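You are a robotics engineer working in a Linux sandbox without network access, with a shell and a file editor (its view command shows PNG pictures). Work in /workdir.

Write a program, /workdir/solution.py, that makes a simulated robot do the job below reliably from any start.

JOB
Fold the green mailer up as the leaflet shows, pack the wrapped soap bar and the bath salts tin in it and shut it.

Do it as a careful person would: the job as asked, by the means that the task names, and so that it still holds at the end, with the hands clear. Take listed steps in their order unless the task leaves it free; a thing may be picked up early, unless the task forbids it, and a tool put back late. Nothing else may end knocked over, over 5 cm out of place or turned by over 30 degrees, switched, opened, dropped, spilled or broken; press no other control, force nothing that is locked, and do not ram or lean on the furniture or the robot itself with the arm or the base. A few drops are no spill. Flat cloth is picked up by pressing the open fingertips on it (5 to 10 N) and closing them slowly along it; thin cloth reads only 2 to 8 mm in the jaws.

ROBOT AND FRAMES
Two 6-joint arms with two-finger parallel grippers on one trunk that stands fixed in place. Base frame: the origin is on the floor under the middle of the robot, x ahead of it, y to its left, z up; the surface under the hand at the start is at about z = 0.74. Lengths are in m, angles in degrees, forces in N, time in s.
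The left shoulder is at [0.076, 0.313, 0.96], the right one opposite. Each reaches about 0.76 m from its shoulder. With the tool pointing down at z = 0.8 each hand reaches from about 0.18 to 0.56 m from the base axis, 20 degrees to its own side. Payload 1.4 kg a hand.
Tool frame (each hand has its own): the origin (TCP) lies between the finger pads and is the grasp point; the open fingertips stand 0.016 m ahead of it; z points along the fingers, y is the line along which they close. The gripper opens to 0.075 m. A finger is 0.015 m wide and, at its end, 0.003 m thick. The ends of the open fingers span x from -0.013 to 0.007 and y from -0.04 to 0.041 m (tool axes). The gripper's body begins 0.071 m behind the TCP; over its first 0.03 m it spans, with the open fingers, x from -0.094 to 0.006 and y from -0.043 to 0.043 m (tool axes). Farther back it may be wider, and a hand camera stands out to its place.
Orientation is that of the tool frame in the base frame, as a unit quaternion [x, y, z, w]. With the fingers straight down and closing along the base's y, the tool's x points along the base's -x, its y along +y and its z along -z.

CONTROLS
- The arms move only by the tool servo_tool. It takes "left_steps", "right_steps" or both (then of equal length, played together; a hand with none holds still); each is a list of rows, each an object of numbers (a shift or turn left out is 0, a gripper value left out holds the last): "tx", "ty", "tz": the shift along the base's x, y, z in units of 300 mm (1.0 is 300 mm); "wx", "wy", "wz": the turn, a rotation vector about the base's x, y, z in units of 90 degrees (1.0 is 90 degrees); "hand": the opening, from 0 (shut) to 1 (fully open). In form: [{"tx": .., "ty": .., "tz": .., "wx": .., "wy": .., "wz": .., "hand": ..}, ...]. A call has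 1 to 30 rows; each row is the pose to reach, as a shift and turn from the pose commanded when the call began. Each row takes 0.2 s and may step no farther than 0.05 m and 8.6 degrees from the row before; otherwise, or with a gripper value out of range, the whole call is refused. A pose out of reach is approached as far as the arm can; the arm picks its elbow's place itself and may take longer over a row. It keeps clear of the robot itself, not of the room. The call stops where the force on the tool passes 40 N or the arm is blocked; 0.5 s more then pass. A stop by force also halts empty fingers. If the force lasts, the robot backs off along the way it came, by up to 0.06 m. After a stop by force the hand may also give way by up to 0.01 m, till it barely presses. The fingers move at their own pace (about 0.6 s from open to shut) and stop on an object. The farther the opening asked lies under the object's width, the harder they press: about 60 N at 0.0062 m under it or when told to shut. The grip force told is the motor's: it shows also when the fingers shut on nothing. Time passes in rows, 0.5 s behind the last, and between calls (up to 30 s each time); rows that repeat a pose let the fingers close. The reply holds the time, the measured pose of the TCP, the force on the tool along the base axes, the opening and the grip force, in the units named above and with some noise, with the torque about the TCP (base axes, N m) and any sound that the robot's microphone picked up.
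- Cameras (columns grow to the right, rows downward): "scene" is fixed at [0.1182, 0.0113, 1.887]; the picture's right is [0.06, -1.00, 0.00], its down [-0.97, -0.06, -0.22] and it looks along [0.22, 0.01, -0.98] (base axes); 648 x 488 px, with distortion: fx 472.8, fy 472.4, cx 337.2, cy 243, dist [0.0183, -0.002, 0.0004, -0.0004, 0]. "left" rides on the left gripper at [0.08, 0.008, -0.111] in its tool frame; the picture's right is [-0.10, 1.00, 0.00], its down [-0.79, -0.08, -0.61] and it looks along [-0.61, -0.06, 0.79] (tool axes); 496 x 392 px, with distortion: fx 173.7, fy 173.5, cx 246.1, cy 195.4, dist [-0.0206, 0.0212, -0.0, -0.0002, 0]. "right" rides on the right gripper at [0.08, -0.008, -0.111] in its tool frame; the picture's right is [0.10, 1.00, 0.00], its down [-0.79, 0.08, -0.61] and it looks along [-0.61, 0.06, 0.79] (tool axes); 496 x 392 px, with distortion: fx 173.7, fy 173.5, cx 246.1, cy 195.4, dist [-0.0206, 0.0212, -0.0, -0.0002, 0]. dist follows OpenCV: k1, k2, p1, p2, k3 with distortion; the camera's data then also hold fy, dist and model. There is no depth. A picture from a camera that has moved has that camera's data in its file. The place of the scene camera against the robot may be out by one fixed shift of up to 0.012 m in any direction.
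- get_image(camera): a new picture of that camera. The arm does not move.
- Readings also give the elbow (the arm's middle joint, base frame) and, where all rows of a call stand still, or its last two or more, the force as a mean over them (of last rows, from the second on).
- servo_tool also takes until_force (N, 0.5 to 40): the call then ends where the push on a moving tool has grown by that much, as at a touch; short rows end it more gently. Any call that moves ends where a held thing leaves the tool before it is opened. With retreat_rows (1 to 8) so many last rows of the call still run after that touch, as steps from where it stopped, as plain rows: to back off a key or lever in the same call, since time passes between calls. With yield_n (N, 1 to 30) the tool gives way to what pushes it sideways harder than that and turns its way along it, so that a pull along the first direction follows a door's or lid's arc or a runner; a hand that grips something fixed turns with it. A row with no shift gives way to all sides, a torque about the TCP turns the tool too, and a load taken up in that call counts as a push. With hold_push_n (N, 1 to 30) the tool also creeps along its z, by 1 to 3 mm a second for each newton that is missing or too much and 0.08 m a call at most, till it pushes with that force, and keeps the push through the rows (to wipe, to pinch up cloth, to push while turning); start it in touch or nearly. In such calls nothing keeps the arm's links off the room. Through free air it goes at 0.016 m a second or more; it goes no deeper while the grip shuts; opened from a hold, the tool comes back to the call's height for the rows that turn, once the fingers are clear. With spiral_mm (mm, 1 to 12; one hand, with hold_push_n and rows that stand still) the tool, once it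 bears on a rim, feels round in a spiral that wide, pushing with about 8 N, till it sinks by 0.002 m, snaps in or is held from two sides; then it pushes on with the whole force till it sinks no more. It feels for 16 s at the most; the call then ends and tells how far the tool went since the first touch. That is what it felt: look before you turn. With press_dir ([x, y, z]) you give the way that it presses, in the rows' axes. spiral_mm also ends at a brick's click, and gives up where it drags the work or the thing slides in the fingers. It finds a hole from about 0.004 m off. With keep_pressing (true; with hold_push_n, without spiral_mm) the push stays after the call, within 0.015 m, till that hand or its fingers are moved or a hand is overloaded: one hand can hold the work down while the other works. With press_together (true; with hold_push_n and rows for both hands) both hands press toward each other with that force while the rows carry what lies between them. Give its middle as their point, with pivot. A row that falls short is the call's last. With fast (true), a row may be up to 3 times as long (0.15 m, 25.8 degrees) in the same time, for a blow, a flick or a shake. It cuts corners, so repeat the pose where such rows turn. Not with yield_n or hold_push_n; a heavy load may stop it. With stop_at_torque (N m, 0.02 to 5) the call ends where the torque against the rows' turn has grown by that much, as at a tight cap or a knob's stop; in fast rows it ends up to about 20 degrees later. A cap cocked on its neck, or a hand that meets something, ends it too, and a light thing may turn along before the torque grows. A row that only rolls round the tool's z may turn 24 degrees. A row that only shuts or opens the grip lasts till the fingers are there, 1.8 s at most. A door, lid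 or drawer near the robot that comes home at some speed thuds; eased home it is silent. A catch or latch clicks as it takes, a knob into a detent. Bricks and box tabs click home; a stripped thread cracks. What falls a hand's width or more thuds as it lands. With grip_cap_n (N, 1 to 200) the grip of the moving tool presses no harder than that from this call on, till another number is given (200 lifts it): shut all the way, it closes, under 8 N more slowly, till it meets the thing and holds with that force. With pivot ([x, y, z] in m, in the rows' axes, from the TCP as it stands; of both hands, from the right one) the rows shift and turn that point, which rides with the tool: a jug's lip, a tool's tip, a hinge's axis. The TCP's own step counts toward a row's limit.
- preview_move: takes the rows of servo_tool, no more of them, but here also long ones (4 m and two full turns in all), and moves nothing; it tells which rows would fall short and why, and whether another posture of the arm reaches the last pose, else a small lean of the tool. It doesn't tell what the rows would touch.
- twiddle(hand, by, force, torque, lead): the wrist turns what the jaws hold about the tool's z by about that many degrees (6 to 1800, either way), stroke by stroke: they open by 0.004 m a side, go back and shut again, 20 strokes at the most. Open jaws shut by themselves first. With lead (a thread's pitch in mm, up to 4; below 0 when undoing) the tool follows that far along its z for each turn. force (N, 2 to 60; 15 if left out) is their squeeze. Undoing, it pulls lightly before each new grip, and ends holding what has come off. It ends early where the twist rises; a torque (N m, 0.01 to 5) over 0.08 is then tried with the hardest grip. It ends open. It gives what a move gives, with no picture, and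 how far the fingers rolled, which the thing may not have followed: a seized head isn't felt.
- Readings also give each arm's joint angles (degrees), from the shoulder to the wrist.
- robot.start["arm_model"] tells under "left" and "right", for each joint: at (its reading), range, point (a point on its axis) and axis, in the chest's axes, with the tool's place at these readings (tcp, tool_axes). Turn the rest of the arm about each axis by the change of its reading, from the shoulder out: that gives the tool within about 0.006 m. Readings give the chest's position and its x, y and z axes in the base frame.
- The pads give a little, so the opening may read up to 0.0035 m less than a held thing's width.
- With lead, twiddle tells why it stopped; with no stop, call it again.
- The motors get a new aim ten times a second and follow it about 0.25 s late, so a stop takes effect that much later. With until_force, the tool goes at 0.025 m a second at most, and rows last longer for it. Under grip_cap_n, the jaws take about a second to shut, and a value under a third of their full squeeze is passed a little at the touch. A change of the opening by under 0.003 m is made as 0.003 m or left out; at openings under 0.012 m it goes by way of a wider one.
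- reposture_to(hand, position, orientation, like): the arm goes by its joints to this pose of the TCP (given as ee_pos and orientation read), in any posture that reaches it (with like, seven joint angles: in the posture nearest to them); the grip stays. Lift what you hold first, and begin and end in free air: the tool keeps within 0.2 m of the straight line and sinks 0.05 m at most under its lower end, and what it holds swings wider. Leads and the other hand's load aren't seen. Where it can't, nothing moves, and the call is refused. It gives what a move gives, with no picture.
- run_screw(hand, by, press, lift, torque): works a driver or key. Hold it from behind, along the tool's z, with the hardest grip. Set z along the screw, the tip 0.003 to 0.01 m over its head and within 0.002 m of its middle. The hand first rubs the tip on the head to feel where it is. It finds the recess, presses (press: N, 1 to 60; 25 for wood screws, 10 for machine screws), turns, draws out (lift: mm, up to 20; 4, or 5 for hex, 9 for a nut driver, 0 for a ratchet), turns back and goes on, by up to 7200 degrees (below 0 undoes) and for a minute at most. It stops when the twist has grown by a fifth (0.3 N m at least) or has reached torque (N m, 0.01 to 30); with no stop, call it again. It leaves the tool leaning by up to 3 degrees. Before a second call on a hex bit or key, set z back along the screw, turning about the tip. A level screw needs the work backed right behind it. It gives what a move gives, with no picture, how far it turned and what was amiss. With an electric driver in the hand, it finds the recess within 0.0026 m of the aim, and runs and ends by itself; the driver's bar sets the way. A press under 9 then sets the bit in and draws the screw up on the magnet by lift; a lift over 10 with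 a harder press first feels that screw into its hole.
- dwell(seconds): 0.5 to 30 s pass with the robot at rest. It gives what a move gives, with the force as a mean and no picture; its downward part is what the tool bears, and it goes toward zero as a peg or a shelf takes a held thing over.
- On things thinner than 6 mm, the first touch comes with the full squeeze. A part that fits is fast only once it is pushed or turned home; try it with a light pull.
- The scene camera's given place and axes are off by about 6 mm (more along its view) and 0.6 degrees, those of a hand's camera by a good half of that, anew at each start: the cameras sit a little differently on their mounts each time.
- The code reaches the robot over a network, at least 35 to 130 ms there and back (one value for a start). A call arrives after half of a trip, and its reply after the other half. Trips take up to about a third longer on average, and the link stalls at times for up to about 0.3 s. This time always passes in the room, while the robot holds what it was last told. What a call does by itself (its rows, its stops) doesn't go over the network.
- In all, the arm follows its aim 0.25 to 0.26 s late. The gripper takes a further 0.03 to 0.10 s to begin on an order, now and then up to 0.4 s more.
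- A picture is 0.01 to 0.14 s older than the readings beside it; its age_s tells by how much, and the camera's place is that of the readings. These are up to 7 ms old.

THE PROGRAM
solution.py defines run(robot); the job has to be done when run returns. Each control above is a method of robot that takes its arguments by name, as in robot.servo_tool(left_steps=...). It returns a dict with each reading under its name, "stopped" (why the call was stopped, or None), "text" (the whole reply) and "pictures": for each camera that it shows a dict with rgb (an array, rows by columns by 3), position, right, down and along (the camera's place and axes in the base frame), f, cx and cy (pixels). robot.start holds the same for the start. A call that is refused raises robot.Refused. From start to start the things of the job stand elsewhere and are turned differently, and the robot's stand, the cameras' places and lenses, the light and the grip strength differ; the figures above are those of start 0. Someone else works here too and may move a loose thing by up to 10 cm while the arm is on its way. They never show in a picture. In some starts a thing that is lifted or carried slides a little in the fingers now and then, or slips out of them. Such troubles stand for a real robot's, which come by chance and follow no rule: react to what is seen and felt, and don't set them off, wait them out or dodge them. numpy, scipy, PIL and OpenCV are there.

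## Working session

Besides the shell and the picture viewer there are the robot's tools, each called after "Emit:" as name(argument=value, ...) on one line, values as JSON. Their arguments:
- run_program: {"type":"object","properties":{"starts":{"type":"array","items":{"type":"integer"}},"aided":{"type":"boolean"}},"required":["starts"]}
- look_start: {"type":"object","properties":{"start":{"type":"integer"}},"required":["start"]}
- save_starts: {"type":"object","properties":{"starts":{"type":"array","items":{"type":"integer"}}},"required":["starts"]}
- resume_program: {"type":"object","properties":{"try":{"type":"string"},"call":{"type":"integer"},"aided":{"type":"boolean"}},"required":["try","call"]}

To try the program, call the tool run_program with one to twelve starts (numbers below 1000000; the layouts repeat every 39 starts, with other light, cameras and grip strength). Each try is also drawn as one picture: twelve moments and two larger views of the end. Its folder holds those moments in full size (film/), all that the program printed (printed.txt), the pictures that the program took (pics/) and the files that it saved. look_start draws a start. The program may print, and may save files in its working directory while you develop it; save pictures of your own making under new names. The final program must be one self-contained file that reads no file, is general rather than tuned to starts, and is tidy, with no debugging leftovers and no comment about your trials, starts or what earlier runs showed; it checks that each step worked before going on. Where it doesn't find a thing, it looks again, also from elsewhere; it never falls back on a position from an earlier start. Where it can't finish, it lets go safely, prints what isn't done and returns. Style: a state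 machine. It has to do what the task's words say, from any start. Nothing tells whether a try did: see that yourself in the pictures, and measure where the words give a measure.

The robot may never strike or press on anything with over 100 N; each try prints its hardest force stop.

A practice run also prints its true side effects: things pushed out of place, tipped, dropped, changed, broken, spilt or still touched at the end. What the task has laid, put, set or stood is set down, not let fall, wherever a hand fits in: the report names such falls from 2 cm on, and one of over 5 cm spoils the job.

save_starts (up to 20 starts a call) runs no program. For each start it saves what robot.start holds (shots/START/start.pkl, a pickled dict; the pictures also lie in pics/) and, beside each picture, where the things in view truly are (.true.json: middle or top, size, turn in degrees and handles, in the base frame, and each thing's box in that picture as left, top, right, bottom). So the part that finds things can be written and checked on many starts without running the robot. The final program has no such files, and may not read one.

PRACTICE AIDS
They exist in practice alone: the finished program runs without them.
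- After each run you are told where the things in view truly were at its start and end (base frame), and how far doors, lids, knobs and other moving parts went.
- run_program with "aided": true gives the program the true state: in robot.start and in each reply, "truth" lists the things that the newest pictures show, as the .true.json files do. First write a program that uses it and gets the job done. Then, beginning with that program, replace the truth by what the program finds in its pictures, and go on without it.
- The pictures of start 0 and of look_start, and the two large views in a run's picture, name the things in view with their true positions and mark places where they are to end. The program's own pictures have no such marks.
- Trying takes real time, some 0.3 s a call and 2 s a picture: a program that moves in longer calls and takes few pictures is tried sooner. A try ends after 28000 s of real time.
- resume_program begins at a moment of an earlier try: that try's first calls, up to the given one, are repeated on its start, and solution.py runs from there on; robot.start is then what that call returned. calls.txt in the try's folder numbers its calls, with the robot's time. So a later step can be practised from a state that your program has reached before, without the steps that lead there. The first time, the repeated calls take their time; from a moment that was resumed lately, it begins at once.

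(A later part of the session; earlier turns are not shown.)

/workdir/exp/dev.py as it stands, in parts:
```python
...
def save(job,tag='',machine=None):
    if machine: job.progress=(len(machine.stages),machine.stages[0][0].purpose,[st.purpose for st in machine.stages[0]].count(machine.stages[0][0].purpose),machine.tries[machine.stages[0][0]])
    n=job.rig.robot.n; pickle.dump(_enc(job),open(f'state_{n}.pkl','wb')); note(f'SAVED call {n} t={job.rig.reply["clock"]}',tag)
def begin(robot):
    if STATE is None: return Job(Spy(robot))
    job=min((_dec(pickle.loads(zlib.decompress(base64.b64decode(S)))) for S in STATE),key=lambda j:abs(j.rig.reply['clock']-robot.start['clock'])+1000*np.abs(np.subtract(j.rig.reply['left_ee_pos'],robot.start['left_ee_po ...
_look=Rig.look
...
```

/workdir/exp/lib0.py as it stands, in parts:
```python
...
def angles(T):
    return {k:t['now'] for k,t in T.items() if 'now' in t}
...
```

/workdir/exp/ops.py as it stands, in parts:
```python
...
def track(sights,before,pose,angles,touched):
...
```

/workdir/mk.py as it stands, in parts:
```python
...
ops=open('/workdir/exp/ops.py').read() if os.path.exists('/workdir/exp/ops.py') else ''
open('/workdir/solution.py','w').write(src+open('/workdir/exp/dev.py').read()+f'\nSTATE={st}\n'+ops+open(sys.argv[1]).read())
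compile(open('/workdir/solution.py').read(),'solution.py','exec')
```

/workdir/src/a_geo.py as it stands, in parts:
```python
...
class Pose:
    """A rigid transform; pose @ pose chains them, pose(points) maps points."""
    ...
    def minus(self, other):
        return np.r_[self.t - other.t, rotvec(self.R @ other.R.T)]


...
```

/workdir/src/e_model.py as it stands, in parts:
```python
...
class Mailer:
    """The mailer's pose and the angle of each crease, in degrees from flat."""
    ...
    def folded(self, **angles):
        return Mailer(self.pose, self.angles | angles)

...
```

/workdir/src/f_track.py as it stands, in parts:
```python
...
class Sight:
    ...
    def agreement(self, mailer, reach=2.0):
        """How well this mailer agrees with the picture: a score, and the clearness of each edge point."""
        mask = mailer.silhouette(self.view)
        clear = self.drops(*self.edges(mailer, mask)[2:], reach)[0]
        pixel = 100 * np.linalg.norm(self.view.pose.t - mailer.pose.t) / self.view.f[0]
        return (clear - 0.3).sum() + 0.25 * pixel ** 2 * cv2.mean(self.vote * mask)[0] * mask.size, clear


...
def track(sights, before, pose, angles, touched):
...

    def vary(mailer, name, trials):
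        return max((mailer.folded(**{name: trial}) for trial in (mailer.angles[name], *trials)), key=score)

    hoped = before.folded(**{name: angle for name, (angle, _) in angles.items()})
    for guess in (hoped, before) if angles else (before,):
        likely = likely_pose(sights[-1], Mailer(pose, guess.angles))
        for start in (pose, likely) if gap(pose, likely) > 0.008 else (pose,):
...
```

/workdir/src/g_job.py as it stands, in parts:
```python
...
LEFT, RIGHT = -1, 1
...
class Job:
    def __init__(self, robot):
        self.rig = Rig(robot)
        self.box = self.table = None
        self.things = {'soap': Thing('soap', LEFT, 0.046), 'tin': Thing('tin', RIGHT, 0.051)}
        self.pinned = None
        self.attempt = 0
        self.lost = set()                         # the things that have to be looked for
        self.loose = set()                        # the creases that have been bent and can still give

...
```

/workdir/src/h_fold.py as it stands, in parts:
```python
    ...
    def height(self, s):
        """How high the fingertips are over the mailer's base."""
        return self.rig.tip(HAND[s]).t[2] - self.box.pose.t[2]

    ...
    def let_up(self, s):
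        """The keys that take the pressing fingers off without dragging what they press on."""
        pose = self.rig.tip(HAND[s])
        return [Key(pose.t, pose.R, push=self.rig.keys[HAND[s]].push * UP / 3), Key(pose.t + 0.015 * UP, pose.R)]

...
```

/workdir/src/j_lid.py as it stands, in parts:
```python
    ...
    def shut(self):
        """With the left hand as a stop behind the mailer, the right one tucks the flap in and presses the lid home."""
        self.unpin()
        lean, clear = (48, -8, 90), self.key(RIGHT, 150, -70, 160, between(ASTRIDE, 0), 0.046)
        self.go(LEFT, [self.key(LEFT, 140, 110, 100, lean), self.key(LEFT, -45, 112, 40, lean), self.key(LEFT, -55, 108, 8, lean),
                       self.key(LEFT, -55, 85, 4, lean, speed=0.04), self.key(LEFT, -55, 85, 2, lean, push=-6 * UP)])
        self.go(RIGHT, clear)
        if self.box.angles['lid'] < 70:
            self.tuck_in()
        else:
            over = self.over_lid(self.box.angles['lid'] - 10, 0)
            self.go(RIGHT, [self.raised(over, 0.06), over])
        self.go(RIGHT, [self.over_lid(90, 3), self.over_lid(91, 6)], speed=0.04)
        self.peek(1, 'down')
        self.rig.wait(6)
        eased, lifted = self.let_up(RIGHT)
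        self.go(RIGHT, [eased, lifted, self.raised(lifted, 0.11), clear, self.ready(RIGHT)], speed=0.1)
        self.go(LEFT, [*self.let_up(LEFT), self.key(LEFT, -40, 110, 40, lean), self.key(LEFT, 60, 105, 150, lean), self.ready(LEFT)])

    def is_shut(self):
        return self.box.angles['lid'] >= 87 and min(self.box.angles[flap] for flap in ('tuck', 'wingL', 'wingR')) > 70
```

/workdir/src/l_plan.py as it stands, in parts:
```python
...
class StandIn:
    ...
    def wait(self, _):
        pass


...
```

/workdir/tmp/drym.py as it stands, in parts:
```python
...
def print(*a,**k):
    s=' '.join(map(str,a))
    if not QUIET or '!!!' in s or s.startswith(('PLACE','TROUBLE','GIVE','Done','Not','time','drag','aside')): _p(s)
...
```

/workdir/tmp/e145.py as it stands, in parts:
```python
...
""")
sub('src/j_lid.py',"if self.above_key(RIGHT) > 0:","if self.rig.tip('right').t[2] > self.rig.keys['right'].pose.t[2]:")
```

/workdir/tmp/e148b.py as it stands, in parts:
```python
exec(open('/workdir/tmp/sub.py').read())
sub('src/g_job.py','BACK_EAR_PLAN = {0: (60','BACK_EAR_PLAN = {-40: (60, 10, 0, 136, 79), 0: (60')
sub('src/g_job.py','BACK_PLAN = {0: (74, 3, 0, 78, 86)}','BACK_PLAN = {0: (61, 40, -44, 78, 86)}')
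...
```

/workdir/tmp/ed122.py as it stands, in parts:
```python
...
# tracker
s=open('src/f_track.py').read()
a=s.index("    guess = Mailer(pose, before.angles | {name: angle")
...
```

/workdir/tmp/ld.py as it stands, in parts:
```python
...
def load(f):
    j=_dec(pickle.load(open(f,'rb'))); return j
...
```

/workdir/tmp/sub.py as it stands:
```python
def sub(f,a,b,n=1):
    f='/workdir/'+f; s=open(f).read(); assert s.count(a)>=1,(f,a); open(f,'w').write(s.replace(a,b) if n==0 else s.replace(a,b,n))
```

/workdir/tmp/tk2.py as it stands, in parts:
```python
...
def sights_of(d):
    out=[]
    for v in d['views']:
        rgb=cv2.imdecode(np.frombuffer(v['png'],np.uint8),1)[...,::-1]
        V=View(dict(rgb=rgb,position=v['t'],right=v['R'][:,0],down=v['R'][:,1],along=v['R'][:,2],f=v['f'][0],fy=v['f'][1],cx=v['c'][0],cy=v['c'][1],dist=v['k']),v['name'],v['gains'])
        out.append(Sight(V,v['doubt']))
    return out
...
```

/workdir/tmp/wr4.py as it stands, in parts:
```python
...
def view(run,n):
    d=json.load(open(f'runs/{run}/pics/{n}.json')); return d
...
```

```bash
cd /workdir && for f in runs/1[34]*_start*/log.txt; do awk -v f=$(basename $(dirname $f)) '/\] entered right/{match($0,/box \[[^]]*\] err \[[^]]*\]/); e=substr($0,RSTART,RLENGTH)} /\] opened right/{match($0,/box \[[^]]*\]/); o=substr($0,RSTART,RLENGTH)} /\] down right tip.* w 0.07/{match($0,/box \[[^]]*\]/); d=substr($0,RSTART,RLENGTH); p=1} p&&/SEE/{match($0,/SEE [0-9.]*/); s=substr($0,RSTART,RLENGTH); match($0,/off \[[^]]*\]/); of=substr($0,RSTART,RLENGTH); print f, e, "|", o, "|", d, s, of; p=0}' $f; done | tr -s ' ' | cut -c1-200; ls exp; grep -n "peek" exp/*.py src/z* 2>/dev/null | head
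```

```text
137_start39 box [ 0. -18.7 82.2] err [6.9 0.8 2.1] | box [ 8.3 -49.4 61.8] | box [ 6.1 -45.3 53.8] SEE 0.94 off [-3.2 -3.5 -3.1]
137_start44 box [ -0.3 -22.2 80.5] err [3.4 0.4 0.4] | box [ 7.5 -48.4 60. ] | box [ 7.6 -47.9 53.8] SEE 0.94 off [-9.3 -9.1 -6. ]
137_start50 box [ 0.2 -21.7 80. ] err [ 3.9 0. -0.1] | box [ 7.5 -49.4 60.8] | box [ 6.5 -48.5 54.1] SEE 0.93 off [-8.2 -5.9 -0.6]
137_start51 box [ 0.1 -20.9 80.6] err [4.7 0.2 0.5] | box [ 6.3 -47.4 61.8] | box [ 5.8 -46.8 56. ] SEE 0.91 off [-9.4 -7.1 -7.7]
137_start53 box [ 0.3 -17.8 82.5] err [7.8 0.1 2.4] | box [ 7.5 -46.3 62.6] | box [ 7.4 -45.9 55. ] SEE 0.94 off [-8.6 -7.3 -0.7]
137_start54 box [ 0. -24.8 79.4] err [ 0.9 0. -0.7] | box [ 5.6 -45.8 63.5] | box [ 6. -46.4 54.4] SEE 0.92 off [-7.1 -5.6 -3.3]
137_start55 box [ 0.8 -19.4 81.8] err [ 6.3 -0.2 1.7] | box [ 6.2 -45.1 63.5] | box [ 6.2 -45.1 55.1] SEE 0.89 off [-5.8 -4.5 0.8]
137_start56 box [ -0.5 -17.5 81.9] err [8.1 1. 1.9] | box [ 7.9 -47.4 61. ] | box [ 5.7 -45.4 54.4] SEE 0.93 off [-10. -7.6 -6.8]
137_start57 box [ -0.7 -19.5 83. ] err [6.1 1.1 2.9] | box [ 4.5 -45.9 63.6] | box [ 4.3 -46.4 55.1] SEE 0.86 off [-9.2 -6. 1.7]
140_start64 box [ 1.7 -17.1 83.5] err [ 8.6 -1.1 3.4] | box [ 7.6 -48.4 62.2] | box [ 7.3 -47.3 54.9] SEE 0.92 off [-10.1 -4. 4.3]
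140_start66 box [ 0.7 -25.4 83.6] err [ 0.3 -0.7 3.5] | box [ 7. -46.9 62.8] | box [ 6.8 -47.2 54.6] SEE 0.93 off [-5.4 -6.4 -1.3]
147_start65 box [ -0.1 -19.8 81.4] err [5.8 0.6 1.3] | box [ 6.9 -45.5 61.8] | box [ 6.7 -45.3 54.9] SEE 0.92 off [-7.7 -7. -0.6]
147_start69 box [ 0.6 -20.1 80.2] err [5.5 0.2 0.1] | box [ 7.1 -48.8 61.7] | box [ 7.2 -48.1 55. ] SEE 0.89 off [-8.9 -4.5 -5.1]
147_start70 box [ 0.8 -14.2 83.4] err [11.4 0.8 3.3] | box [ 7. -47. 62.4] | box [ 6.5 -45.8 55.8] SEE 0.92 off [-10.4 -5.4 0.3]
147_start71 box [ -0.3 -20.2 81.5] err [5.4 0.5 1.4] | box [ 6.5 -46.6 61.8] | box [ 6.1 -45.9 54.3] SEE 0.92 off [-5.3 -2.7 -3. ]
147_start72 box [ 1. -19.3 82.2] err [ 6.4 -0.6 2.1] | box [ 9.8 -48. 60.7] | box [ 9.9 -47.5 54.8] SEE 0.93 off [-10.4 -9.3 0.4]
147_start73 box [ -0.7 -24.5 80.7] err [1.1 0.8 0.6] | box [ 4.5 -44.4 65.3] | box [ 4.5 -43.7 55.3] SEE 0.87 off [-6.4 -3.5 0. ]
147_start74 box [ 1.2 -19.3 81.2] err [ 6.4 -0.7 1.1] | box [ 8.2 -46.8 61.5] | box [ 8. -46.1 54. ] SEE 0.93 off [-7.8 -6.6 2. ]
147_start75 box [ 1.4 -17.8 81.7] err [ 8. -0.8 1.6] | box [ 7.3 -47. 61.4] | box [ 6.6 -46.1 55.8] SEE 0.92 off [-8.3 -4. 6.4]
147_start76 box [ -1.5 -18.9 82.8] err [6.6 2. 2.7] | box [ 5.2 -46.2 63.1] | box [ 4.5 -45.9 55.9] SEE 0.91 off [-8.6 -5.7 0.8]
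147_start77 box [ -1.5 -18.1 82.6] err [7.4 2. 2.5] | box [ 8.8 -50.1 60.8] | box [ 5.9 -47.5 55.3] SEE 0.95 off [-10.4 -6. 2.1]
148_start44 box [ 0.4 -22.5 80.8] err [ 3.1 -0.3 0.7] | box [ 7. -43.6 62.4] | box [ 7. -43.8 53.1] SEE 0.95 off [-5.5 -4.5 5.5]
148_start46 box [ -0.3 -20.9 81.3] err [4.7 0.7 1.2] | box [ 4.4 -46. 62.9] | box [ 4. -45.9 54. ] SEE 0.94 off [-8.9 -4.8 -3.7]
148_start56 box [ -0.7 -15.1 83.1] err [10.5 1.4 3. ] | box [ 7.5 -46.2 62.2] | box [ 7.2 -45.1 54.6] SEE 0.93 off [-12.1 -7.6 -0.3]
148_start65 box [ -0.9 -20.3 80.6] err [5.3 1.3 0.5] | box [ 6.6 -46.1 61.7] | box [ 5.8 -45.5 54.9] SEE 0.92 off [-6. -6. -2.5]
148_start70 box [ 1.2 -15.6 83.1] err [10.1 -0.1 3. ] | box [ 3.9 -38.9 72.1] | box [ -1.7 -38.6 63.5] SEE 0.73 off [-17.1 -3.2 -0.7]
148_start72 box [ -0.4 -23.8 80.6] err [1.8 0.5 0.5] | box [ 8. -47.6 61.7] | box [ 7.9 -47.1 53.6] SEE 0.93 off [-8.1 -8.1 2.2]
148_start75 box [ 0.5 -27.4 76.5] err [-1.8 -0.7 -3.6] | box [ 8.1 -48.2 60.2] | box [ 6.9 -46.8 55.9] SEE 0.92 off [-3.2 -5.5 -1.3]
148_start76 box [ -1.1 -20.5 82.3] err [5.1 1.5 2.2] | box [ 6.4 -47.3 63.2] | box [ 6. -46.9 56.2] SEE 0.92 off [-10. -8.1 -0.4]
all.py
cam.py
dev.py
e1.py
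e10.py
e11.py
e12.py
e13.py
e14.py
e15.py
e16.py
e17.py
e18.py
e19.py
e2.py
e20.py
e21.py
e22.py
e23.py
e24.py
e25.py
e26.py
e27.py
e28.py
e29.py
e3.py
e30.py
e31.py
e32.py
e33.py
e34.py
e35.py
e36.py
e37.py
e38.py
e39.py
e4.py
e40.py
e41.py
e42.py
e43.py
e44.py
e45.py
e46.py
e47.py
e48.py
e49.py
e5.py
e50.py
e51.py
e52.py
e53.py
e54.py
e55.py
e56.py
e57.py
e58.py
e59.py
e6.py
e60.py
e61.py
e62.py
e63.py
e64.py
e65.py
e66.py
e67.py
e7.py
e70.py
e71.py
e72.py
e73.py
e74.py
e75.py
e76.py
e77.py
e78.py
e79.py
e8.py
e80.py
e81.py
e82.py
e83.py
e84.py
e85.py
e86.py
e87.py
e88.py
e89.py
e9.py
e90.py
e91.py
e92.py
e93.py
inspect_only.py
kin.py
lib0.py
model.py
one.py
ops.py
seq.py
step.py
stuck.py
stuck0.py
t.py
t1.py
upto.py
exp/e20.py:9:    job.go(s,[K(190,190,70,(40,15,20)),K(160,188,12,(58,10,0)),K(155,188,5,(58,10,0),speed=0.04),K(120,188,5,(58,10,0),speed=0.04)]); job.peek(s,'under')
exp/e20.py:10:    job.go(s,[K(118,180,45,(64,5,0),push=0.6*UP),K(118,150,88,(64,-5,0),push=b.way(0,-0.6,0.6)),K(116,122,105,(62,-12,0),push=b.way(0,-1,0.3))],speed=0.06); job.peek(s,'upright')
exp/e20.py:11:    job.go(s,[K(66,112,88,(60,-18,0),push=b.way(-1,-1,0)),K(64,92,52,(56,-20,0),push=b.way(-1,-1.5,0))],speed=0.05); job.peek(s,'at wall')
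exp/e22.py:12:    job.go(s,[key(0,14,speed=0.04),key(0,14,0,3),key(0,2,2,3),key(0,2,5,2)]); job.peek(s,'at edge')
exp/e22.py:13:    job.go(s,[key(a,2,np.interp(a,[20,60],[5,1.5])) for a in range(5,31,5)]); job.peek(s,'30')
exp/e22.py:14:    job.go(s,[key(a,2,np.interp(a,[20,60],[5,1.5])) for a in range(35,61,5)]); job.peek(s,'60')
exp/e22.py:15:    job.go(s,[job.on_face(s,'front',(s*55,-106),leans,a,0) for a in (70,80,90)]); job.peek(s,'90')
exp/e23.py:10:    job.go(s,[key(0,14,speed=0.04),key(0,14,0,3),key(0,2,2,3),key(0,2,5,2)]); job.peek(s,'at edge')
exp/e23.py:11:    job.go(s,[key(a,2,np.interp(a,[20,60],[5,1.5])) for a in range(5,31,5)]); job.peek(s,'30')
exp/e23.py:12:    job.go(s,[key(a,2,np.interp(a,[20,60],[5,1.5])) for a in range(35,61,5)]); job.peek(s,'60')
```

```bash
cd /workdir && cat exp/ops.py; ls runs/148_start70/pics | tail -12
```

```text
PEEK=False
def _peek(job,s,tag):
    if PEEK: tell(job,'  . '+tag,(HAND[s],))
    rep(job,HAND[s],'' if PEEK else tag)
    if job.pinned and job.pinned[0]!=s: rep(job,HAND[-s],'PIN')
Job.peek=_peek
def _surveyed(job,views):
    T=job.rig.robot.truth
    note('table near',job.table.near,'far',np.round(job.table.far[40:-40:12],2))
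    if 'green mailer' in T:
        job.shift=job.box.pose@true_pose(job).inverse(); note('shift',job.shift.minus(Pose()))
        for th,n in zip(job.things.values(),('wrapped soap bar','bath salts tin')):
            if n in T: note('  ',th.name,th.pose.t,'err',np.round((th.pose.t-job.shift(np.array(T[n]['centre'])))[:2]*1000,1))
    save(job,'surveyed')
Job.surveyed=_surveyed
_see0,_track0=Job.see,track
def _see(job,pose=None,**angles):
    global JOB
    JOB=job; job.__dict__.setdefault('loose',set()); job.rig.robot.all={}
    return _see0(job,pose,**angles)
Job.see=_see
def track(sights,before,pose,angles,touched):
    job=JOB; rig=job.rig; dump=[dict(vdump(s.view,job),doubt=(s.doubt[0],np.degrees(s.doubt[3]))) for s in sights]
    t0=time.process_time(); m,share=_track0(sights,before,pose,angles,touched); dt=time.process_time()-t0
    T=rig.robot.all; true=None; txt=''
    if 'green mailer' in T:
        tp=job.shift@true_pose(job); true=(tp.t,tp.R,{k:T[k]['now'] for k in NAMES[1:] if k in T},T['green mailer']['tilt'])
        txt=f"err {np.round(m.pose.minus(tp)[[0,1,5]]*(1000,1000,57.3),1)} tilt {true[3]}"
    A=true[2] if true else {}
    ang=' '.join(f"{k}{'*'*(k in angles)}={m.angles[k]:.0f}"+(f"({m.angles[k]-A[k]:+.0f})" if k in A else '') for k in NAMES[1:] if k in touched or abs(A.get(k,m.angles[k])-m.angles[k])>3)
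    note(f'[{rig.robot.n}] SEE {share:.2f} {dt:.1f}s at',np.round(m.pose.t[:2],3),round(m.yaw,1),'off',np.round(m.pose.minus(pose)[[0,1,5]]*(1000,1000,57.3),1),txt,ang)
    pickle.dump(dict(views=dump,before=(before.pose.t,before.pose.R,before.angles),true=true,got=(m.pose.t,m.pose.R,m.angles,share),
        pose=(pose.t,pose.R),angles=angles,touched=set(touched),pinned=job.pinned and job.pinned[:2],
        things={n:(t.pose.t,t.pose.R) for n,t in job.things.items()},tips={h:(rig.tip(h).t,rig.tip(h).R,rig.width(h),rig.keys[h].push) for h in SIDES}),open(f'see_{rig.robot.n:04d}.pkl','wb'))
    return m,share
def fine(job,*names): note('     ',' '.join(f"{k}={job.rig.robot.truth[k]['now']}" for k in names))
552_right.json
552_right.png
566_left.json
566_left.png
567_right.json
567_right.png
568_scene.json
568_scene.png
570_left.json
570_left.png
571_right.json
571_right.png
```

```bash
cd /workdir && sed -n 1,75p src/e_model.py; python3 - <<'E'
import pickle
d=pickle.load(open('runs/148_start70/see_0539.pkl','rb'))
print(d['true']); print(d['got']); print(d['things'])
E
ls runs/148_start70/film
```

```text
# ---------------------------------------------------------------- the mailer's shape

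def _panels():
    """The flat blank in mm, x to the right and y toward the lid.

    For each panel: the panel it hangs on, a point of its crease, the crease's axis, its outline.
    """
    ear = [(88.4, 58.5), (137, 58.5), (139.5, 61), (139.5, 101), (115, 114.5), (88.4, 116.5)]
    notch = [(-10.5, -117.6), (-7.4, -110.2), (0, -107.1), (7.4, -110.2), (10.5, -117.6)]
    corner = [(77.7, 227.3), (77.7, 263), (76, 271.5), (71.2, 279), (64, 283.8), (55.5, 285.5)]
    panels = {
        'base': (None, None, None, [(-90.8, -56), (90.8, -56), (90.8, 56), (-90.8, 56)]),
        'front': ('base', (0, -56), (-1, 0), [(-88.4, -56), (-88.4, -117.6), *notch, (88.4, -117.6), (88.4, -56)]),
        'back': ('base', (0, 56), (1, 0), [(-88.4, 56), (88.4, 56), (88.4, 118), (-88.4, 118)]),
        'lid': ('back', (0, 118), (1, 0), [(-82.6, 118), (82.6, 118), (82.6, 227.3), (-82.6, 227.3)]),
        'tuck': ('lid', (0, 227.3), (1, 0), corner + [(-x, y) for x, y in corner[::-1]])}
    for side, s in (('R', 1), ('L', -1)):
        for name, parent, x, outline in (
                ('outer', 'base', 90.8, [(90.8, -56), (152.8, -56), (152.8, 56), (90.8, 56)]),
                ('top', 'outer' + side, 152.8, [(152.8, -53.6), (157.6, -53.6), (157.6, 53.6), (152.8, 53.6)]),
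                ('inner', 'top' + side, 157.6, [(157.6, -53.6), (217, -50.5), (217, 50.5), (157.6, 53.6)]),
                ('earF', 'front', 88.4, [(x, -y) for x, y in ear[::-1]]),
                ('earB', 'back', 88.4, ear),
                ('wing', 'lid', 82.6, [(82.6, 122), (95, 124), (110, 134), (124, 150), (135.5, 167), (135.5, 204),
                                       (82.6, 223.5)])):
            panels[name + side] = (parent, (s * x, 0), (0, -s), [(s * a, b) for a, b in outline[::s]])
    return panels


PANELS = _panels()
NAMES = list(PANELS)
OUTLINE = {name: np.array([mm(x, y, 0) for x, y in panel[3]]) for name, panel in PANELS.items()}


def _along(outline, step):
    """Points along an outline, and its direction at each."""
    points, ways = [], []
    for a, b in zip(outline, np.roll(outline, -1, 0)):
        count = max(1, int(np.linalg.norm(b - a) / step))
        points += [a + (b - a) * (k + 0.5) / count for k in range(count)]
        ways += [unit(b - a)] * count
    return np.array(points), np.array(ways)


_RIMS = [_along(OUTLINE[name], 0.005) for name in NAMES]
RIM, RIM_WAY = (np.vstack(part) for part in zip(*_RIMS))
RIM_PANEL = np.concatenate([np.full(len(points), i) for i, (points, _) in enumerate(_RIMS)])
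FINE_OUTLINE = {name: np.array([a + (b - a) * k / 4 for a, b in zip(Q, np.roll(Q, -1, 0)) for k in range(4)])
                for name, Q in OUTLINE.items()}


def _flat_map():
    numbers = np.full((640, 640), -1, np.int16)
    for i, name in enumerate(NAMES):
        cv2.fillPoly(numbers, [np.round((OUTLINE[name][:, :2] * 1000 + 320) * 16).astype(np.int32)], i, shift=4)
    return numbers


def panel_at(points, numbers=_flat_map()):
    """The number of the panel at each of these points of the flat blank, or -1."""
    cells = np.clip(points[..., :2] * 1000 + 320.5, 0, 639).astype(int)
    return numbers[cells[..., 1], cells[..., 0]]


def lineage(name):
    """A panel and those that it hangs on."""
    return [name] + lineage(PANELS[name][0]) if name else []


RIM_CUT = panel_at(RIM + 0.0018 * np.cross(RIM_WAY, UP)) < 0            # cut edges, as against creases
RIM_HANGS_ON = np.array([[crease in lineage(name) for crease in NAMES] for name in NAMES])[RIM_PANEL]


class Mailer:
    """The mailer's pose and the angle of each crease, in degrees from flat."""
(array([0.37113996, 0.01737   , 0.741     ]), array([[ 0.10128728,  0.99485722,  0.        ],
       [-0.99485722,  0.10128728,  0.        ],
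       [ 0.        ,  0.        ,  1.        ]]), {'front': 89.4, 'lid': 74.1, 'tuck': 101.3, 'outerR': 89.6, 'topR': 88.3, 'innerR': 91.0, 'wingR': 93.4, 'outerL': 89.6, 'topL': 90.0, 'wingL': 95.0}, 0)
(array([0.37202893, 0.0185998 , 0.741     ]), array([[ 0.09758689,  0.99522701,  0.        ],
       [-0.99522701,  0.09758689,  0.        ],
       [ 0.        ,  0.        ,  1.        ]]), {'front': 90.0, 'back': 90.0, 'lid': np.float64(89.2720290234784), 'tuck': np.float64(88.32337579014063), 'outerR': 90.0, 'topR': 90.0, 'innerR': 90.0, 'earFR': 90.0, 'earBR': 90.0, 'wingR': np.float64(100.57396099131013), 'outerL': 90.0, 'topL': 90.0, 'innerL': 90.0, 'earFL': 90.0, 'earBL': 90.0, 'wingL': np.float64(102.52746877038665)}, np.float64(0.7341604684552365))
{'soap': (array([0.38956849, 0.04586674, 0.74      ]), array([[ 0.9945219 , -0.10452846,  0.        ],
       [ 0.10452846,  0.9945219 ,  0.        ],
       [ 0.        ,  0.        ,  1.        ]])), 'tin': (array([ 0.39800696, -0.00140362,  0.74      ]), array([[1., 0., 0.],
       [0., 1., 0.],
       [0., 0., 1.]]))}
00_0s.png
01_110s.png
02_198s.png
03_319s.png
04_456s.png
05_626s.png
06_752s.png
07_848s.png
08_940s.png
09_1024s.png
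10_1070s.png
11_1182s.png
```

```bash
cd /workdir && cat runs/148_start70/printed.txt; grep -n "class Thing" -A32 src/*.py | head -70; python3 - <<'E'
from PIL import Image
import glob
fs=sorted(glob.glob('runs/148_start70/pics/5*.png'))
print(fs[-14:])
E
```

```text
Done: the mailer is folded, packed and shut.
src/f_table.py:70:class Thing:
src/f_table.py-71-    """The soap bar, known by the brown band on its top, or the round purple tin."""
src/f_table.py-72-    HEIGHT = 0.018
src/f_table.py-73-
src/f_table.py-74-    def __init__(self, name, side, width):
src/f_table.py-75-        self.name, self.side, self.width, self.round = name, side, width, name == 'tin'
src/f_table.py-76-        self.shape = np.array([rz(a) @ vec(width / 2, 0, 0) for a in range(0, 360, 20)] if self.round else
src/f_table.py-77-                              [vec(0.035 * x, width / 2 * y, 0) for x, y in ((1, 1), (-1, 1), (-1, -1), (1, -1))])
src/f_table.py-78-        self.pose = None
src/f_table.py-79-
src/f_table.py-80-    def outline(self):
src/f_table.py-81-        return self.pose(self.shape)
src/f_table.py-82-
src/f_table.py-83-    def marks(self, view, grid):
src/f_table.py-84-        """From 1 where the view shows the thing's colour to -1 where it shows another; 0 where it is dark."""
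src/f_table.py-85-        colours = view.colours(grid.points)
src/f_table.py-86-        green, warm = greenness(colours), warmth(colours)
src/f_table.py-87-        beyond = np.minimum(-0.02 - green, 0.015 - warm) / 0.012 if self.round else \
src/f_table.py-88-            np.minimum((warm - 0.068) / 0.025, (0.03 - green) / 0.01)
src/f_table.py-89-        return (np.clip(beyond, -1, 1) * (colours.sum(-1) > 170)).astype(np.float32)
src/f_table.py-90-
src/f_table.py-91-    def hints(self, views):
src/f_table.py-92-        """The places on the table that show most of the thing's colour, best first."""
src/f_table.py-93-        grid = whole_table(TABLE + self.HEIGHT)
src/f_table.py-94-        marks = np.array([self.marks(view, grid) for view in views])
src/f_table.py-95-        share = np.maximum(marks, 0).sum(0) / ((marks != 0).sum(0) + 1)
src/f_table.py-96-        score = cv2.GaussianBlur(share, (0, 0), 2.5) - 1.5 * cv2.GaussianBlur(share, (0, 0), 8)
src/f_table.py-97-        peaks = (score > grown(score, 8) - 1e-6) & (score > 0.02) & (grid.points[..., 0] > BODY_FRONT)
src/f_table.py-98-        return grid.points[peaks][np.argsort(-score[peaks])][:4]
src/f_table.py-99-
src/f_table.py-100-    def fit(self, views, near, reach=0.018, weight=0.15):
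src/f_table.py-101-        """How well the thing fits within reach of a place (1 is perfect), and its best pose there.
src/f_table.py-102-
['runs/148_start70/pics/535_right.png', 'runs/148_start70/pics/537_left.png', 'runs/148_start70/pics/538_right.png', 'runs/148_start70/pics/539_scene.png', 'runs/148_start70/pics/547_left.png', 'runs/148_start70/pics/548_right.png', 'runs/148_start70/pics/549_scene.png', 'runs/148_start70/pics/551_left.png', 'runs/148_start70/pics/552_right.png', 'runs/148_start70/pics/566_left.png', 'runs/148_start70/pics/567_right.png', 'runs/148_start70/pics/568_scene.png', 'runs/148_start70/pics/570_left.png', 'runs/148_start70/pics/571_right.png']
```

View /workdir/runs/148_start70/film/11_1182s.png

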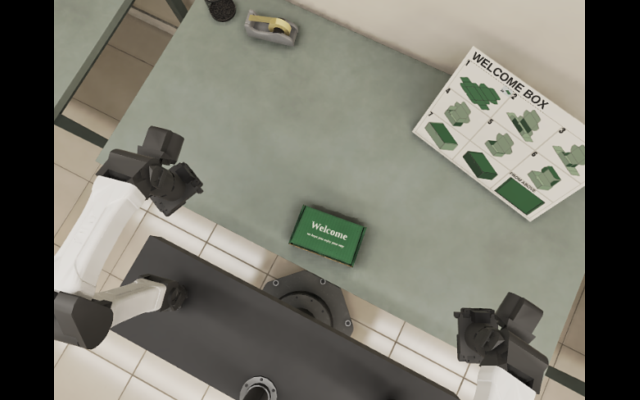

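```bash
cd /workdir && python3 - <<'E'
from PIL import Image
fs=['551_left','552_right','570_left','571_right']
W=Image.new('RGB',(496*2*3//2,392*2*3//2))
for i,f in enumerate(fs):
    im=Image.open(f'runs/148_start70/pics/{f}.png').convert('RGB')
    im=im.crop((100,60,400,297)).resize((744,588),Image.LANCZOS)
    W.paste(im,((i%2)*744,(i//2)*588))
W.save('tmp/v.png')
E
```

```text
(no output)
```

View /workdir/tmp/v.png

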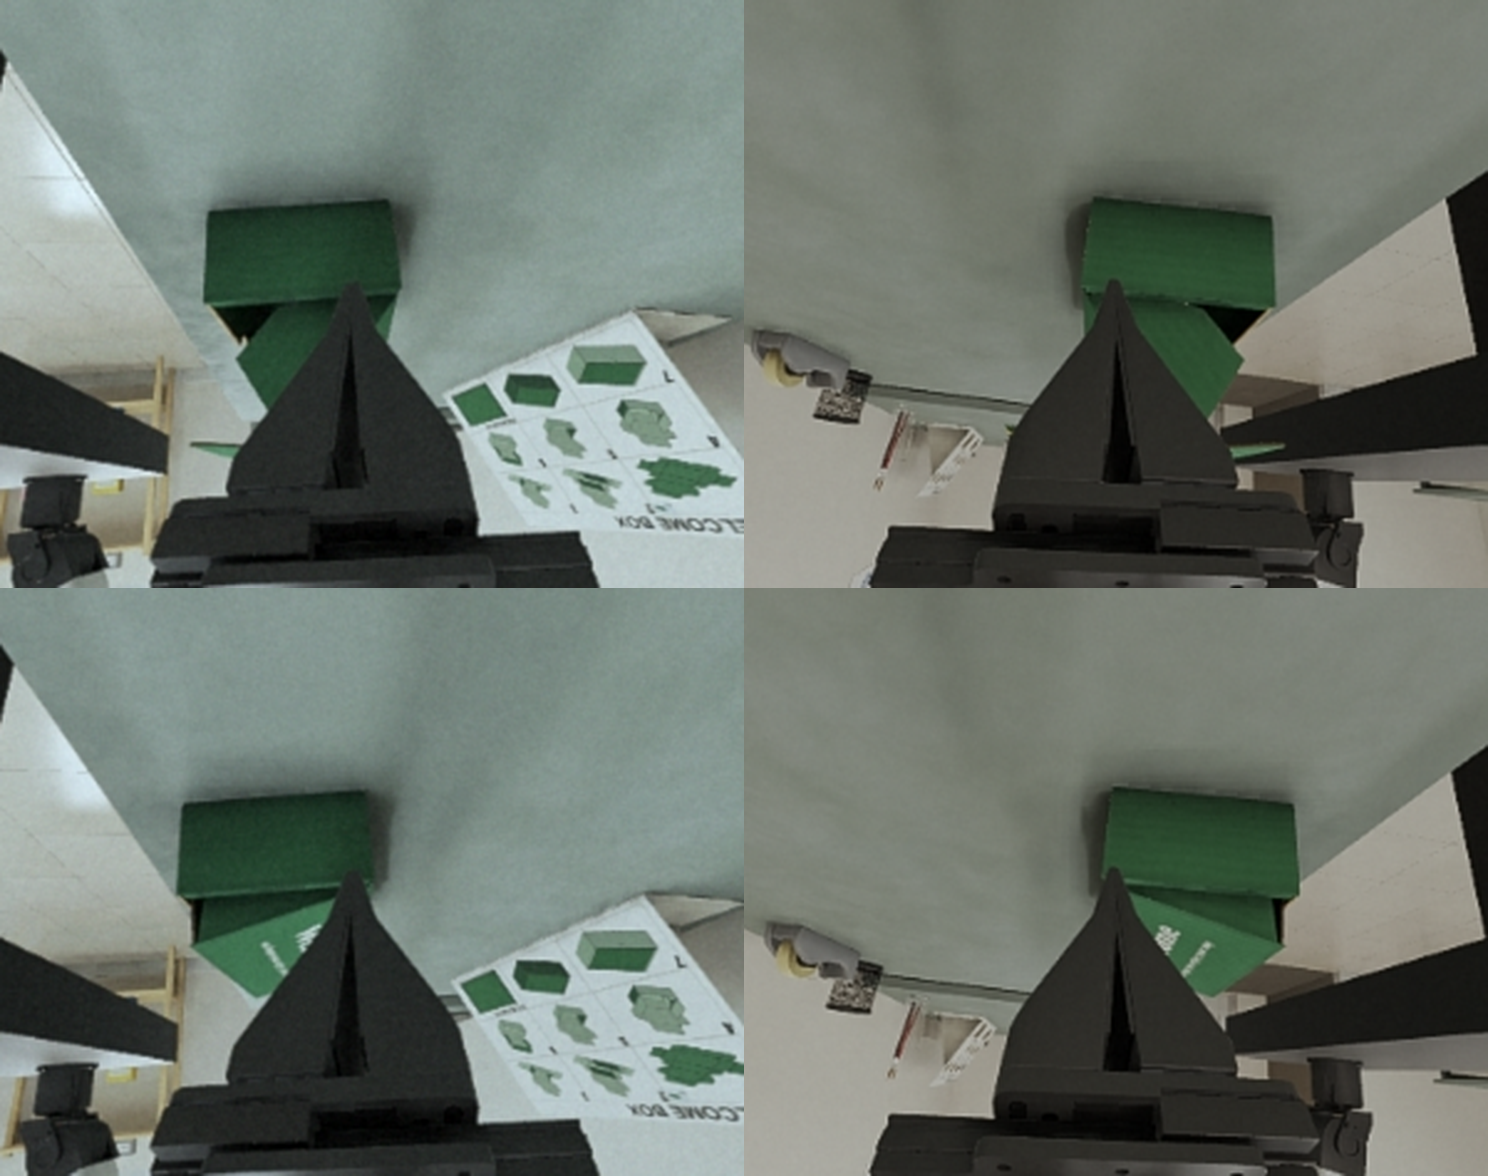

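```bash
cd /workdir && rm -rf /tmp/srcx && cp -r src /tmp/srcx && cat > tmp/r70.py <<'E'
exec(open('/workdir/tmp/tk2.py').read().split("if __name__")[0])
d=pickle.load(open(sys.argv[1],'rb'))
S=sights_of(d)
b=Mailer(Pose(*d['before'][:2]),d['before'][2])
m,share=track(S,b,Pose(*d['pose']),d['angles'],d['touched'])
print(share,{k:round(m.angles[k]) for k in('lid','tuck','wingL','wingR','back')},d['angles'],d['touched'])
for s in S: print(s.view.name,np.round(s.view.pose.minus(s.told)*(1000,1000,1000,57,57,57),1))
for lid in range(65,96,3):
    for tuck in (88,101):
        mm_=m.folded(lid=lid,tuck=tuck)
        print(lid,tuck,[round(s.agreement(mm_)[0],1) for s in S],round(sum(s.agreement(mm_)[0] for s in S),1))
E
OMP_NUM_THREADS=1 python3 tmp/r70.py runs/148_start70/see_0539.pkl; sed -n 75,140p src/e_model.py
```

```text
0.7341604684552365 {'lid': 89, 'tuck': 88, 'wingL': 103, 'wingR': 101, 'back': 90} {'lid': (91, 45), 'tuck': (88, 35)} {'wingL', 'lid', 'tuck', 'wingR'}
left [ 0.3  1.   3.  -0.4  0.2  0.2]
right [ 0.9 -0.4  1.7  0.2  0.2 -0.2]
left [-0.3 -0.6  1.2 -0.5  0.1 -0.1]
right [ 0.1  0.4  0.8  0.4  0.  -0. ]
scene [-1.  -0.4  1.2 -0.   0.1 -0. ]
65 88 [np.float64(145.5), np.float64(159.1), np.float64(54.9), np.float64(73.0), np.float64(138.1)] 570.6
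65 101 [np.float64(201.3), np.float64(231.4), np.float64(63.7), np.float64(79.2), np.float64(192.1)] 767.6
68 88 [np.float64(138.6), np.float64(162.5), np.float64(63.6), np.float64(88.5), np.float64(135.8)] 589.1
68 101 [np.float64(209.4), np.float64(237.0), np.float64(68.2), np.float64(89.9), np.float64(209.0)] 813.6
71 88 [np.float64(147.1), np.float64(172.3), np.float64(109.5), np.float64(128.3), np.float64(133.9)] 691.0
71 101 [np.float64(219.8), np.float64(248.7), np.float64(112.4), np.float64(131.7), np.float64(206.9)] 919.5
74 88 [np.float64(168.0), np.float64(195.8), np.float64(127.4), np.float64(141.8), np.float64(134.5)] 767.5
74 101 [np.float64(242.0), np.float64(270.3), np.float64(130.0), np.float64(144.3), np.float64(206.1)] 992.7
77 88 [np.float64(187.1), np.float64(212.8), np.float64(127.6), np.float64(138.9), np.float64(126.9)] 793.3
77 101 [np.float64(246.2), np.float64(273.6), np.float64(128.6), np.float64(141.2), np.float64(206.3)] 996.0
80 88 [np.float64(175.5), np.float64(200.9), np.float64(101.1), np.float64(103.8), np.float64(131.5)] 712.8
80 101 [np.float64(231.9), np.float64(257.5), np.float64(101.9), np.float64(106.0), np.float64(190.9)] 888.3
83 88 [np.float64(192.1), np.float64(217.5), np.float64(62.9), np.float64(76.1), np.float64(153.3)] 701.9
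83 101 [np.float64(222.0), np.float64(249.7), np.float64(63.7), np.float64(76.0), np.float64(187.7)] 799.1
86 88 [np.float64(219.2), np.float64(229.1), np.float64(61.4), np.float64(75.0), np.float64(164.1)] 748.8
86 101 [np.float64(218.0), np.float64(246.2), np.float64(60.0), np.float64(74.0), np.float64(194.2)] 792.5
89 88 [np.float64(233.6), np.float64(261.1), np.float64(61.7), np.float64(74.6), np.float64(226.3)] 857.3
89 101 [np.float64(209.1), np.float64(237.0), np.float64(61.1), np.float64(74.8), np.float64(203.5)] 785.4
92 88 [np.float64(212.3), np.float64(238.7), np.float64(59.8), np.float64(76.8), np.float64(230.3)] 817.8
92 101 [np.float64(213.4), np.float64(239.4), np.float64(59.8), np.float64(76.8), np.float64(205.5)] 794.8
95 88 [np.float64(210.8), np.float64(239.0), np.float64(65.4), np.float64(80.2), np.float64(201.4)] 796.8
95 101 [np.float64(210.8), np.float64(239.0), np.float64(65.1), np.float64(80.2), np.float64(201.4)] 796.5
    """The mailer's pose and the angle of each crease, in degrees from flat."""

    def __init__(self, pose, angles=None):
        self.pose = pose
        self.angles = {name: 0.0 for name in NAMES[1:]} | (angles or {})
        self.panels = {'base': pose}
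        for name, (parent, point, axis, _) in list(PANELS.items())[1:]:
            R, point = turn((*axis, 0), self.angles[name]), mm(*point, 0)
            self.panels[name] = self.panels[parent] @ Pose(point - R @ point, R)
        self.R = np.array([panel.R for panel in self.panels.values()])
        self.t = np.array([panel.t for panel in self.panels.values()])

    @staticmethod
    def lying(x, y, yaw, angles=None):
        return Mailer(Pose((x, y, TABLE + CARD / 2), rz(yaw)), angles)

    @property
    def yaw(self):
        return heading(self.pose.R[:, 0])

    def folded(self, **angles):
        return Mailer(self.pose, self.angles | angles)

    def at(self, x, y, z=0.0, panel='base'):
        """The place of a point given in mm in a panel's flat coordinates."""
        return self.panels[panel](mm(x, y, z))

    def way(self, x, y, z=0.0, panel='base'):
        return self.panels[panel].R @ vec(x, y, z)

    def outlines(self):
        return [self.panels[name](OUTLINE[name]) for name in NAMES]

    def pierced(self, panel, points):
        """How far (mm) these points reach through a panel from its outer face."""
        local = self.panels[panel].inverse()(points)
        hull = cv2.convexHull(OUTLINE[panel][:, :2].astype(np.float32))[:, 0]
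        edge, to = np.roll(hull, -1, 0) - hull, local[:, None, :2] - hull
        within = (edge[:, 0] * to[..., 1] >= edge[:, 1] * to[..., 0]).all(1)
        return 1000 * (local[within, 2].max(initial=0) + CARD / 2)

    def rim(self, chosen=slice(None)):
        """Points along all outlines, and the outlines' direction there."""
        R, t = self.R[RIM_PANEL[chosen]], self.t[RIM_PANEL[chosen]]
        return np.einsum('nij,nj->ni', R, RIM[chosen]) + t, np.einsum('nij,nj->ni', R, RIM_WAY[chosen])

    def hides(self, points, eye):
        """Which of these points a panel hides from the eye."""
        local, eye = (points - self.t[:, None]) @ self.R, (eye - self.t[:, None]) @ self.R
        beyond = local[..., 2] * np.sign(eye[..., 2]) < -0.7 * CARD
        crossing = eye + (local - eye) * (eye[..., 2] / np.where(beyond, eye[..., 2] - local[..., 2], 1))[..., None]
        return (beyond & (panel_at(crossing) == np.arange(len(NAMES))[:, None])).any(0)

    def silhouette(self, view):
        mask = np.zeros((view.h, view.w), np.uint8)
        for name in NAMES:
            points = (view.pose.inverse() @ self.panels[name])(FINE_OUTLINE[name])
            points = points[points[:, 2] > 0.01]
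            if len(points) > 2:
                cv2.fillPoly(mask, [np.round(view.lens(points) * 16).astype(np.int32)], 1, shift=4)
        return mask
```

```bash
cd /workdir && python3 - <<'E'
exec(open('/workdir/tmp/sub.py').read())
sub('src/f_track.py',"""    def vary(mailer, name, trials):
        return max((mailer.folded(**{name: trial}) for trial in (mailer.angles[name], *trials)), key=score)
""","""    def vary(mailer, name, trials):
        changes = [{name: trial} for trial in (mailer.angles[name], *trials)]
        if name == 'lid' and 'tuck' in angles:              # behind the front wall, the tuck flap keeps its direction
            changes += [{'lid': trial, 'tuck': mailer.angles['lid'] + mailer.angles['tuck'] - trial} for trial in trials]
        return max((mailer.folded(**change) for change in changes), key=score)
""")
sub('src/j_lid.py',"""        self.rig.wait(6)
        eased, lifted = self.let_up(RIGHT)
""","""        self.rig.wait(6)
        self.pressed_home = self.height(RIGHT) < 0.0595
        eased, lifted = self.let_up(RIGHT)
""")
sub('src/j_lid.py',"""        return self.box.angles['lid'] >= 87 and min(self.box.angles[flap] for flap in ('tuck', 'wingL', 'wingR')) > 70""",
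"""        angles = self.box.angles
        return self.pressed_home and angles['lid'] >= 87 and min(angles[flap] for flap in ('tuck', 'wingL', 'wingR')) > 70""")
sub('src/g_job.py',"""        self.attempt = 0
""","""        self.attempt = 0
        self.pressed_home = False                 # whether the finger that pressed the lid got all the way down
""")
sub('exp/dev.py',"job.__dict__.setdefault('loose',set()); job.__dict__.setdefault('lost',set());","job.__dict__.setdefault('loose',set()); job.__dict__.setdefault('pressed_home',False); job.__dict__.setdefault('lost',set());")
E
rm -rf /tmp/srcx && cp -r src /tmp/srcx && cat > tmp/r71.py <<'E'
exec(open('/workdir/tmp/tk2.py').read().split("if __name__")[0])
for f in sys.argv[1:]:
    d=pickle.load(open(f,'rb'))
    if 'tuck' not in d['angles'] or 'lid' not in d['angles']: continue
    b=Mailer(Pose(*d['before'][:2]),d['before'][2]); t0=time.process_time()
    m,share=track(sights_of(d),b,Pose(*d['pose']),d['angles'],d['touched'])
    T=d['true'][2] if d['true'] else {}
    print(f[5:],round(share,2),{k:(round(m.angles[k]),T.get(k)) for k in('lid','tuck')},round(time.process_time()-t0,1),flush=True)
E
fs=$(for d in runs/148_start* runs/147_start* ; do ls $d/see_*.pkl | tail -1; done); OMP_NUM_THREADS=1 python3 tmp/r71.py $fs; ./mk.py exp/all.py runs/148_start70/state_520.pkl
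```

```text
148_start44/see_0573.pkl 0.94 {'lid': (89, 91.5), 'tuck': (88, 88.1)} 9.8
148_start46/see_0597.pkl 0.94 {'lid': (89, 91.5), 'tuck': (88, 88.1)} 9.9
148_start56/see_0553.pkl 0.93 {'lid': (89, 91.5), 'tuck': (88, 88.1)} 9.8
148_start65/see_0546.pkl 0.92 {'lid': (89, 91.5), 'tuck': (88, 88.1)} 6.1
148_start70/see_0539.pkl 0.92 {'lid': (75, 74.1), 'tuck': (99, 101.3)} 9.4
148_start72/see_0594.pkl 0.94 {'lid': (89, 91.5), 'tuck': (88, 88.1)} 9.1
148_start75/see_0488.pkl 0.92 {'lid': (89, 91.5), 'tuck': (88, 88.1)} 7.3
148_start76/see_0644.pkl 0.92 {'lid': (90, 91.5), 'tuck': (87, 88.1)} 9.3
147_start65/see_0590.pkl 0.92 {'lid': (89, 91.5), 'tuck': (88, 88.1)} 9.2
147_start69/see_0547.pkl 0.89 {'lid': (89, 91.5), 'tuck': (89, 88.1)} 9.0
147_start70/see_0549.pkl 0.92 {'lid': (89, 91.5), 'tuck': (88, 88.1)} 7.1
147_start71/see_0540.pkl 0.92 {'lid': (89, 91.5), 'tuck': (88, 88.1)} 9.6
147_start72/see_0532.pkl 0.93 {'lid': (89, 91.5), 'tuck': (88, 88.1)} 9.2
147_start73/see_0518.pkl 0.87 {'lid': (89, 91.5), 'tuck': (88, 88.1)} 9.4
147_start74/see_0525.pkl 0.93 {'lid': (89, 91.5), 'tuck': (88, 88.1)} 10.0
147_start75/see_0529.pkl 0.92 {'lid': (89, 91.5), 'tuck': (88, 88.1)} 9.5
147_start76/see_0569.pkl 0.92 {'lid': (89, 91.5), 'tuck': (88, 88.1)} 9.2
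147_start77/see_0496.pkl 0.95 {'lid': (89, 91.5), 'tuck': (88, 88.1)} 9.9
```

Emit:
resume_program(try="148_start70", call=520, aided=true)

```text
start 70: the program ran to its end; ended at 1179 s after 20 calls; force stops 0; side effects: none; picture: runs/149_start70/film.png
truly, at the start (base frame, m): green mailer middle [0.464, 0.068, 0.741], turned -102.0 degrees; wrapped soap bar middle [0.444, 0.356, 0.749], turned -81.0 degrees; green mailer inside top [0.468, 0.067, 0.742], turned -102.0 degrees; bath salts tin middle [0.59, -0.28, 0.749], turned 82.0 degrees; green mailer right front ear middle [0.357, -0.025, 0.741], turned to -0.0 degrees (shut 90.0, open 0.0); green mailer right inner wall middle [0.425, -0.116, 0.741], turned to 0.0 degrees (shut 90.0, open 0.0); green mailer right wall top middle [0.432, -0.084, 0.741], turned to 0.0 degrees (shut 90.0, open 0.0); green mailer right outer wall middle [0.439, -0.051, 0.741], turned to -0.0 degrees (shut 90.0, open 0.0); green mailer front wall middle [0.379, 0.086, 0.741], turned to 0.0 degrees (shut 90.0, open 0.0); green mailer right back ear middle [0.524, -0.06, 0.741], turned to 0.0 degrees (shut 90.0, open 0.0); green mailer back wall middle [0.549, 0.05, 0.741], turned to -0.0 degrees (shut 90.0, open 0.0); green mailer right lid wing middle [0.613, -0.072, 0.741], turned to 0.0 degrees (shut 90.0, open 0.0); green mailer left front ear middle [0.404, 0.196, 0.741], turned to -0.0 degrees (shut 90.0, open 0.0); green mailer left outer wall middle [0.489, 0.187, 0.741], turned to -0.0 degrees (shut 90.0, open 0.0); green mailer lid middle [0.633, 0.032, 0.741], turned to -0.0 degrees (shut 90.0, open 0.0); green mailer left inner wall middle [0.503, 0.252, 0.741], turned to 0.0 degrees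 (shut 90.0, open 0.0)
truly, at the end (base frame, m): green mailer left wall top middle [0.37, 0.116, 0.803], turned to 90.0 degrees (shut 90.0, open 0.0); green mailer left outer wall middle [0.37, 0.118, 0.772], turned to 89.6 degrees (shut 90.0, open 0.0); green mailer left inner wall middle [0.37, 0.113, 0.773], turned to 89.8 degrees (shut 90.0, open 0.0); green mailer right wall top middle [0.38, -0.061, 0.803], turned to 88.3 degrees (shut 90.0, open 0.0); green mailer right outer wall middle [0.38, -0.063, 0.772], turned to 89.6 degrees (shut 90.0, open 0.0); green mailer right inner wall middle [0.38, -0.058, 0.773], turned to 91.0 degrees (shut 90.0, open 0.0); green mailer lid middle [0.376, 0.027, 0.801], turned to 91.5 degrees (shut 90.0, open 0.0); green mailer front wall middle [0.319, 0.024, 0.772], turned to 89.4 degrees (shut 90.0, open 0.0); green mailer tuck flap middle [0.321, 0.024, 0.771], turned to 88.1 degrees (shut 90.0, open 0.0); green mailer back wall middle [0.431, 0.031, 0.772], turned to 90.7 degrees (shut 90.0, open 0.0)
truly, parts that move: green mailer right front ear turns from 90 (shut) to 0 (open) degrees: -0 at the start, -36.9 to 162.3 on the way, 89.5 at the end; green mailer right inner wall turns from 90 (shut) to 0 (open) degrees: 0 at the start, 0 to 107.9 on the way, 91 at the end; green mailer right wall top turns from 90 (shut) to 0 (open) degrees: 0 at the start, -1 to 90.5 on the way, 88.3 at the end; green mailer right outer wall turns from 90 (shut) to 0 (open) degrees: -0 at the start, -0.1 to 90.4 on the way, 89.6 at the end; green mailer front wall turns from 90 (shut) to 0 (open) degrees: 0 at the start, 0 to 152.2 on the way, 89.4 at the end; green mailer right back ear turns from 90 (shut) to 0 (open) degrees: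 0 at the start, -81.1 to 147.8 on the way, 89.5 at the end; green mailer back wall turns from 90 (shut) to 0 (open) degrees: -0 at the start, -0.1 to 164.5 on the way, 90.7 at the end; green mailer right lid wing turns from 90 (shut) to 0 (open) degrees: 0 at the start, 0 to 158.7 on the way, 93.4 at the end
Done: the mailer is folded, packed and shut.
```

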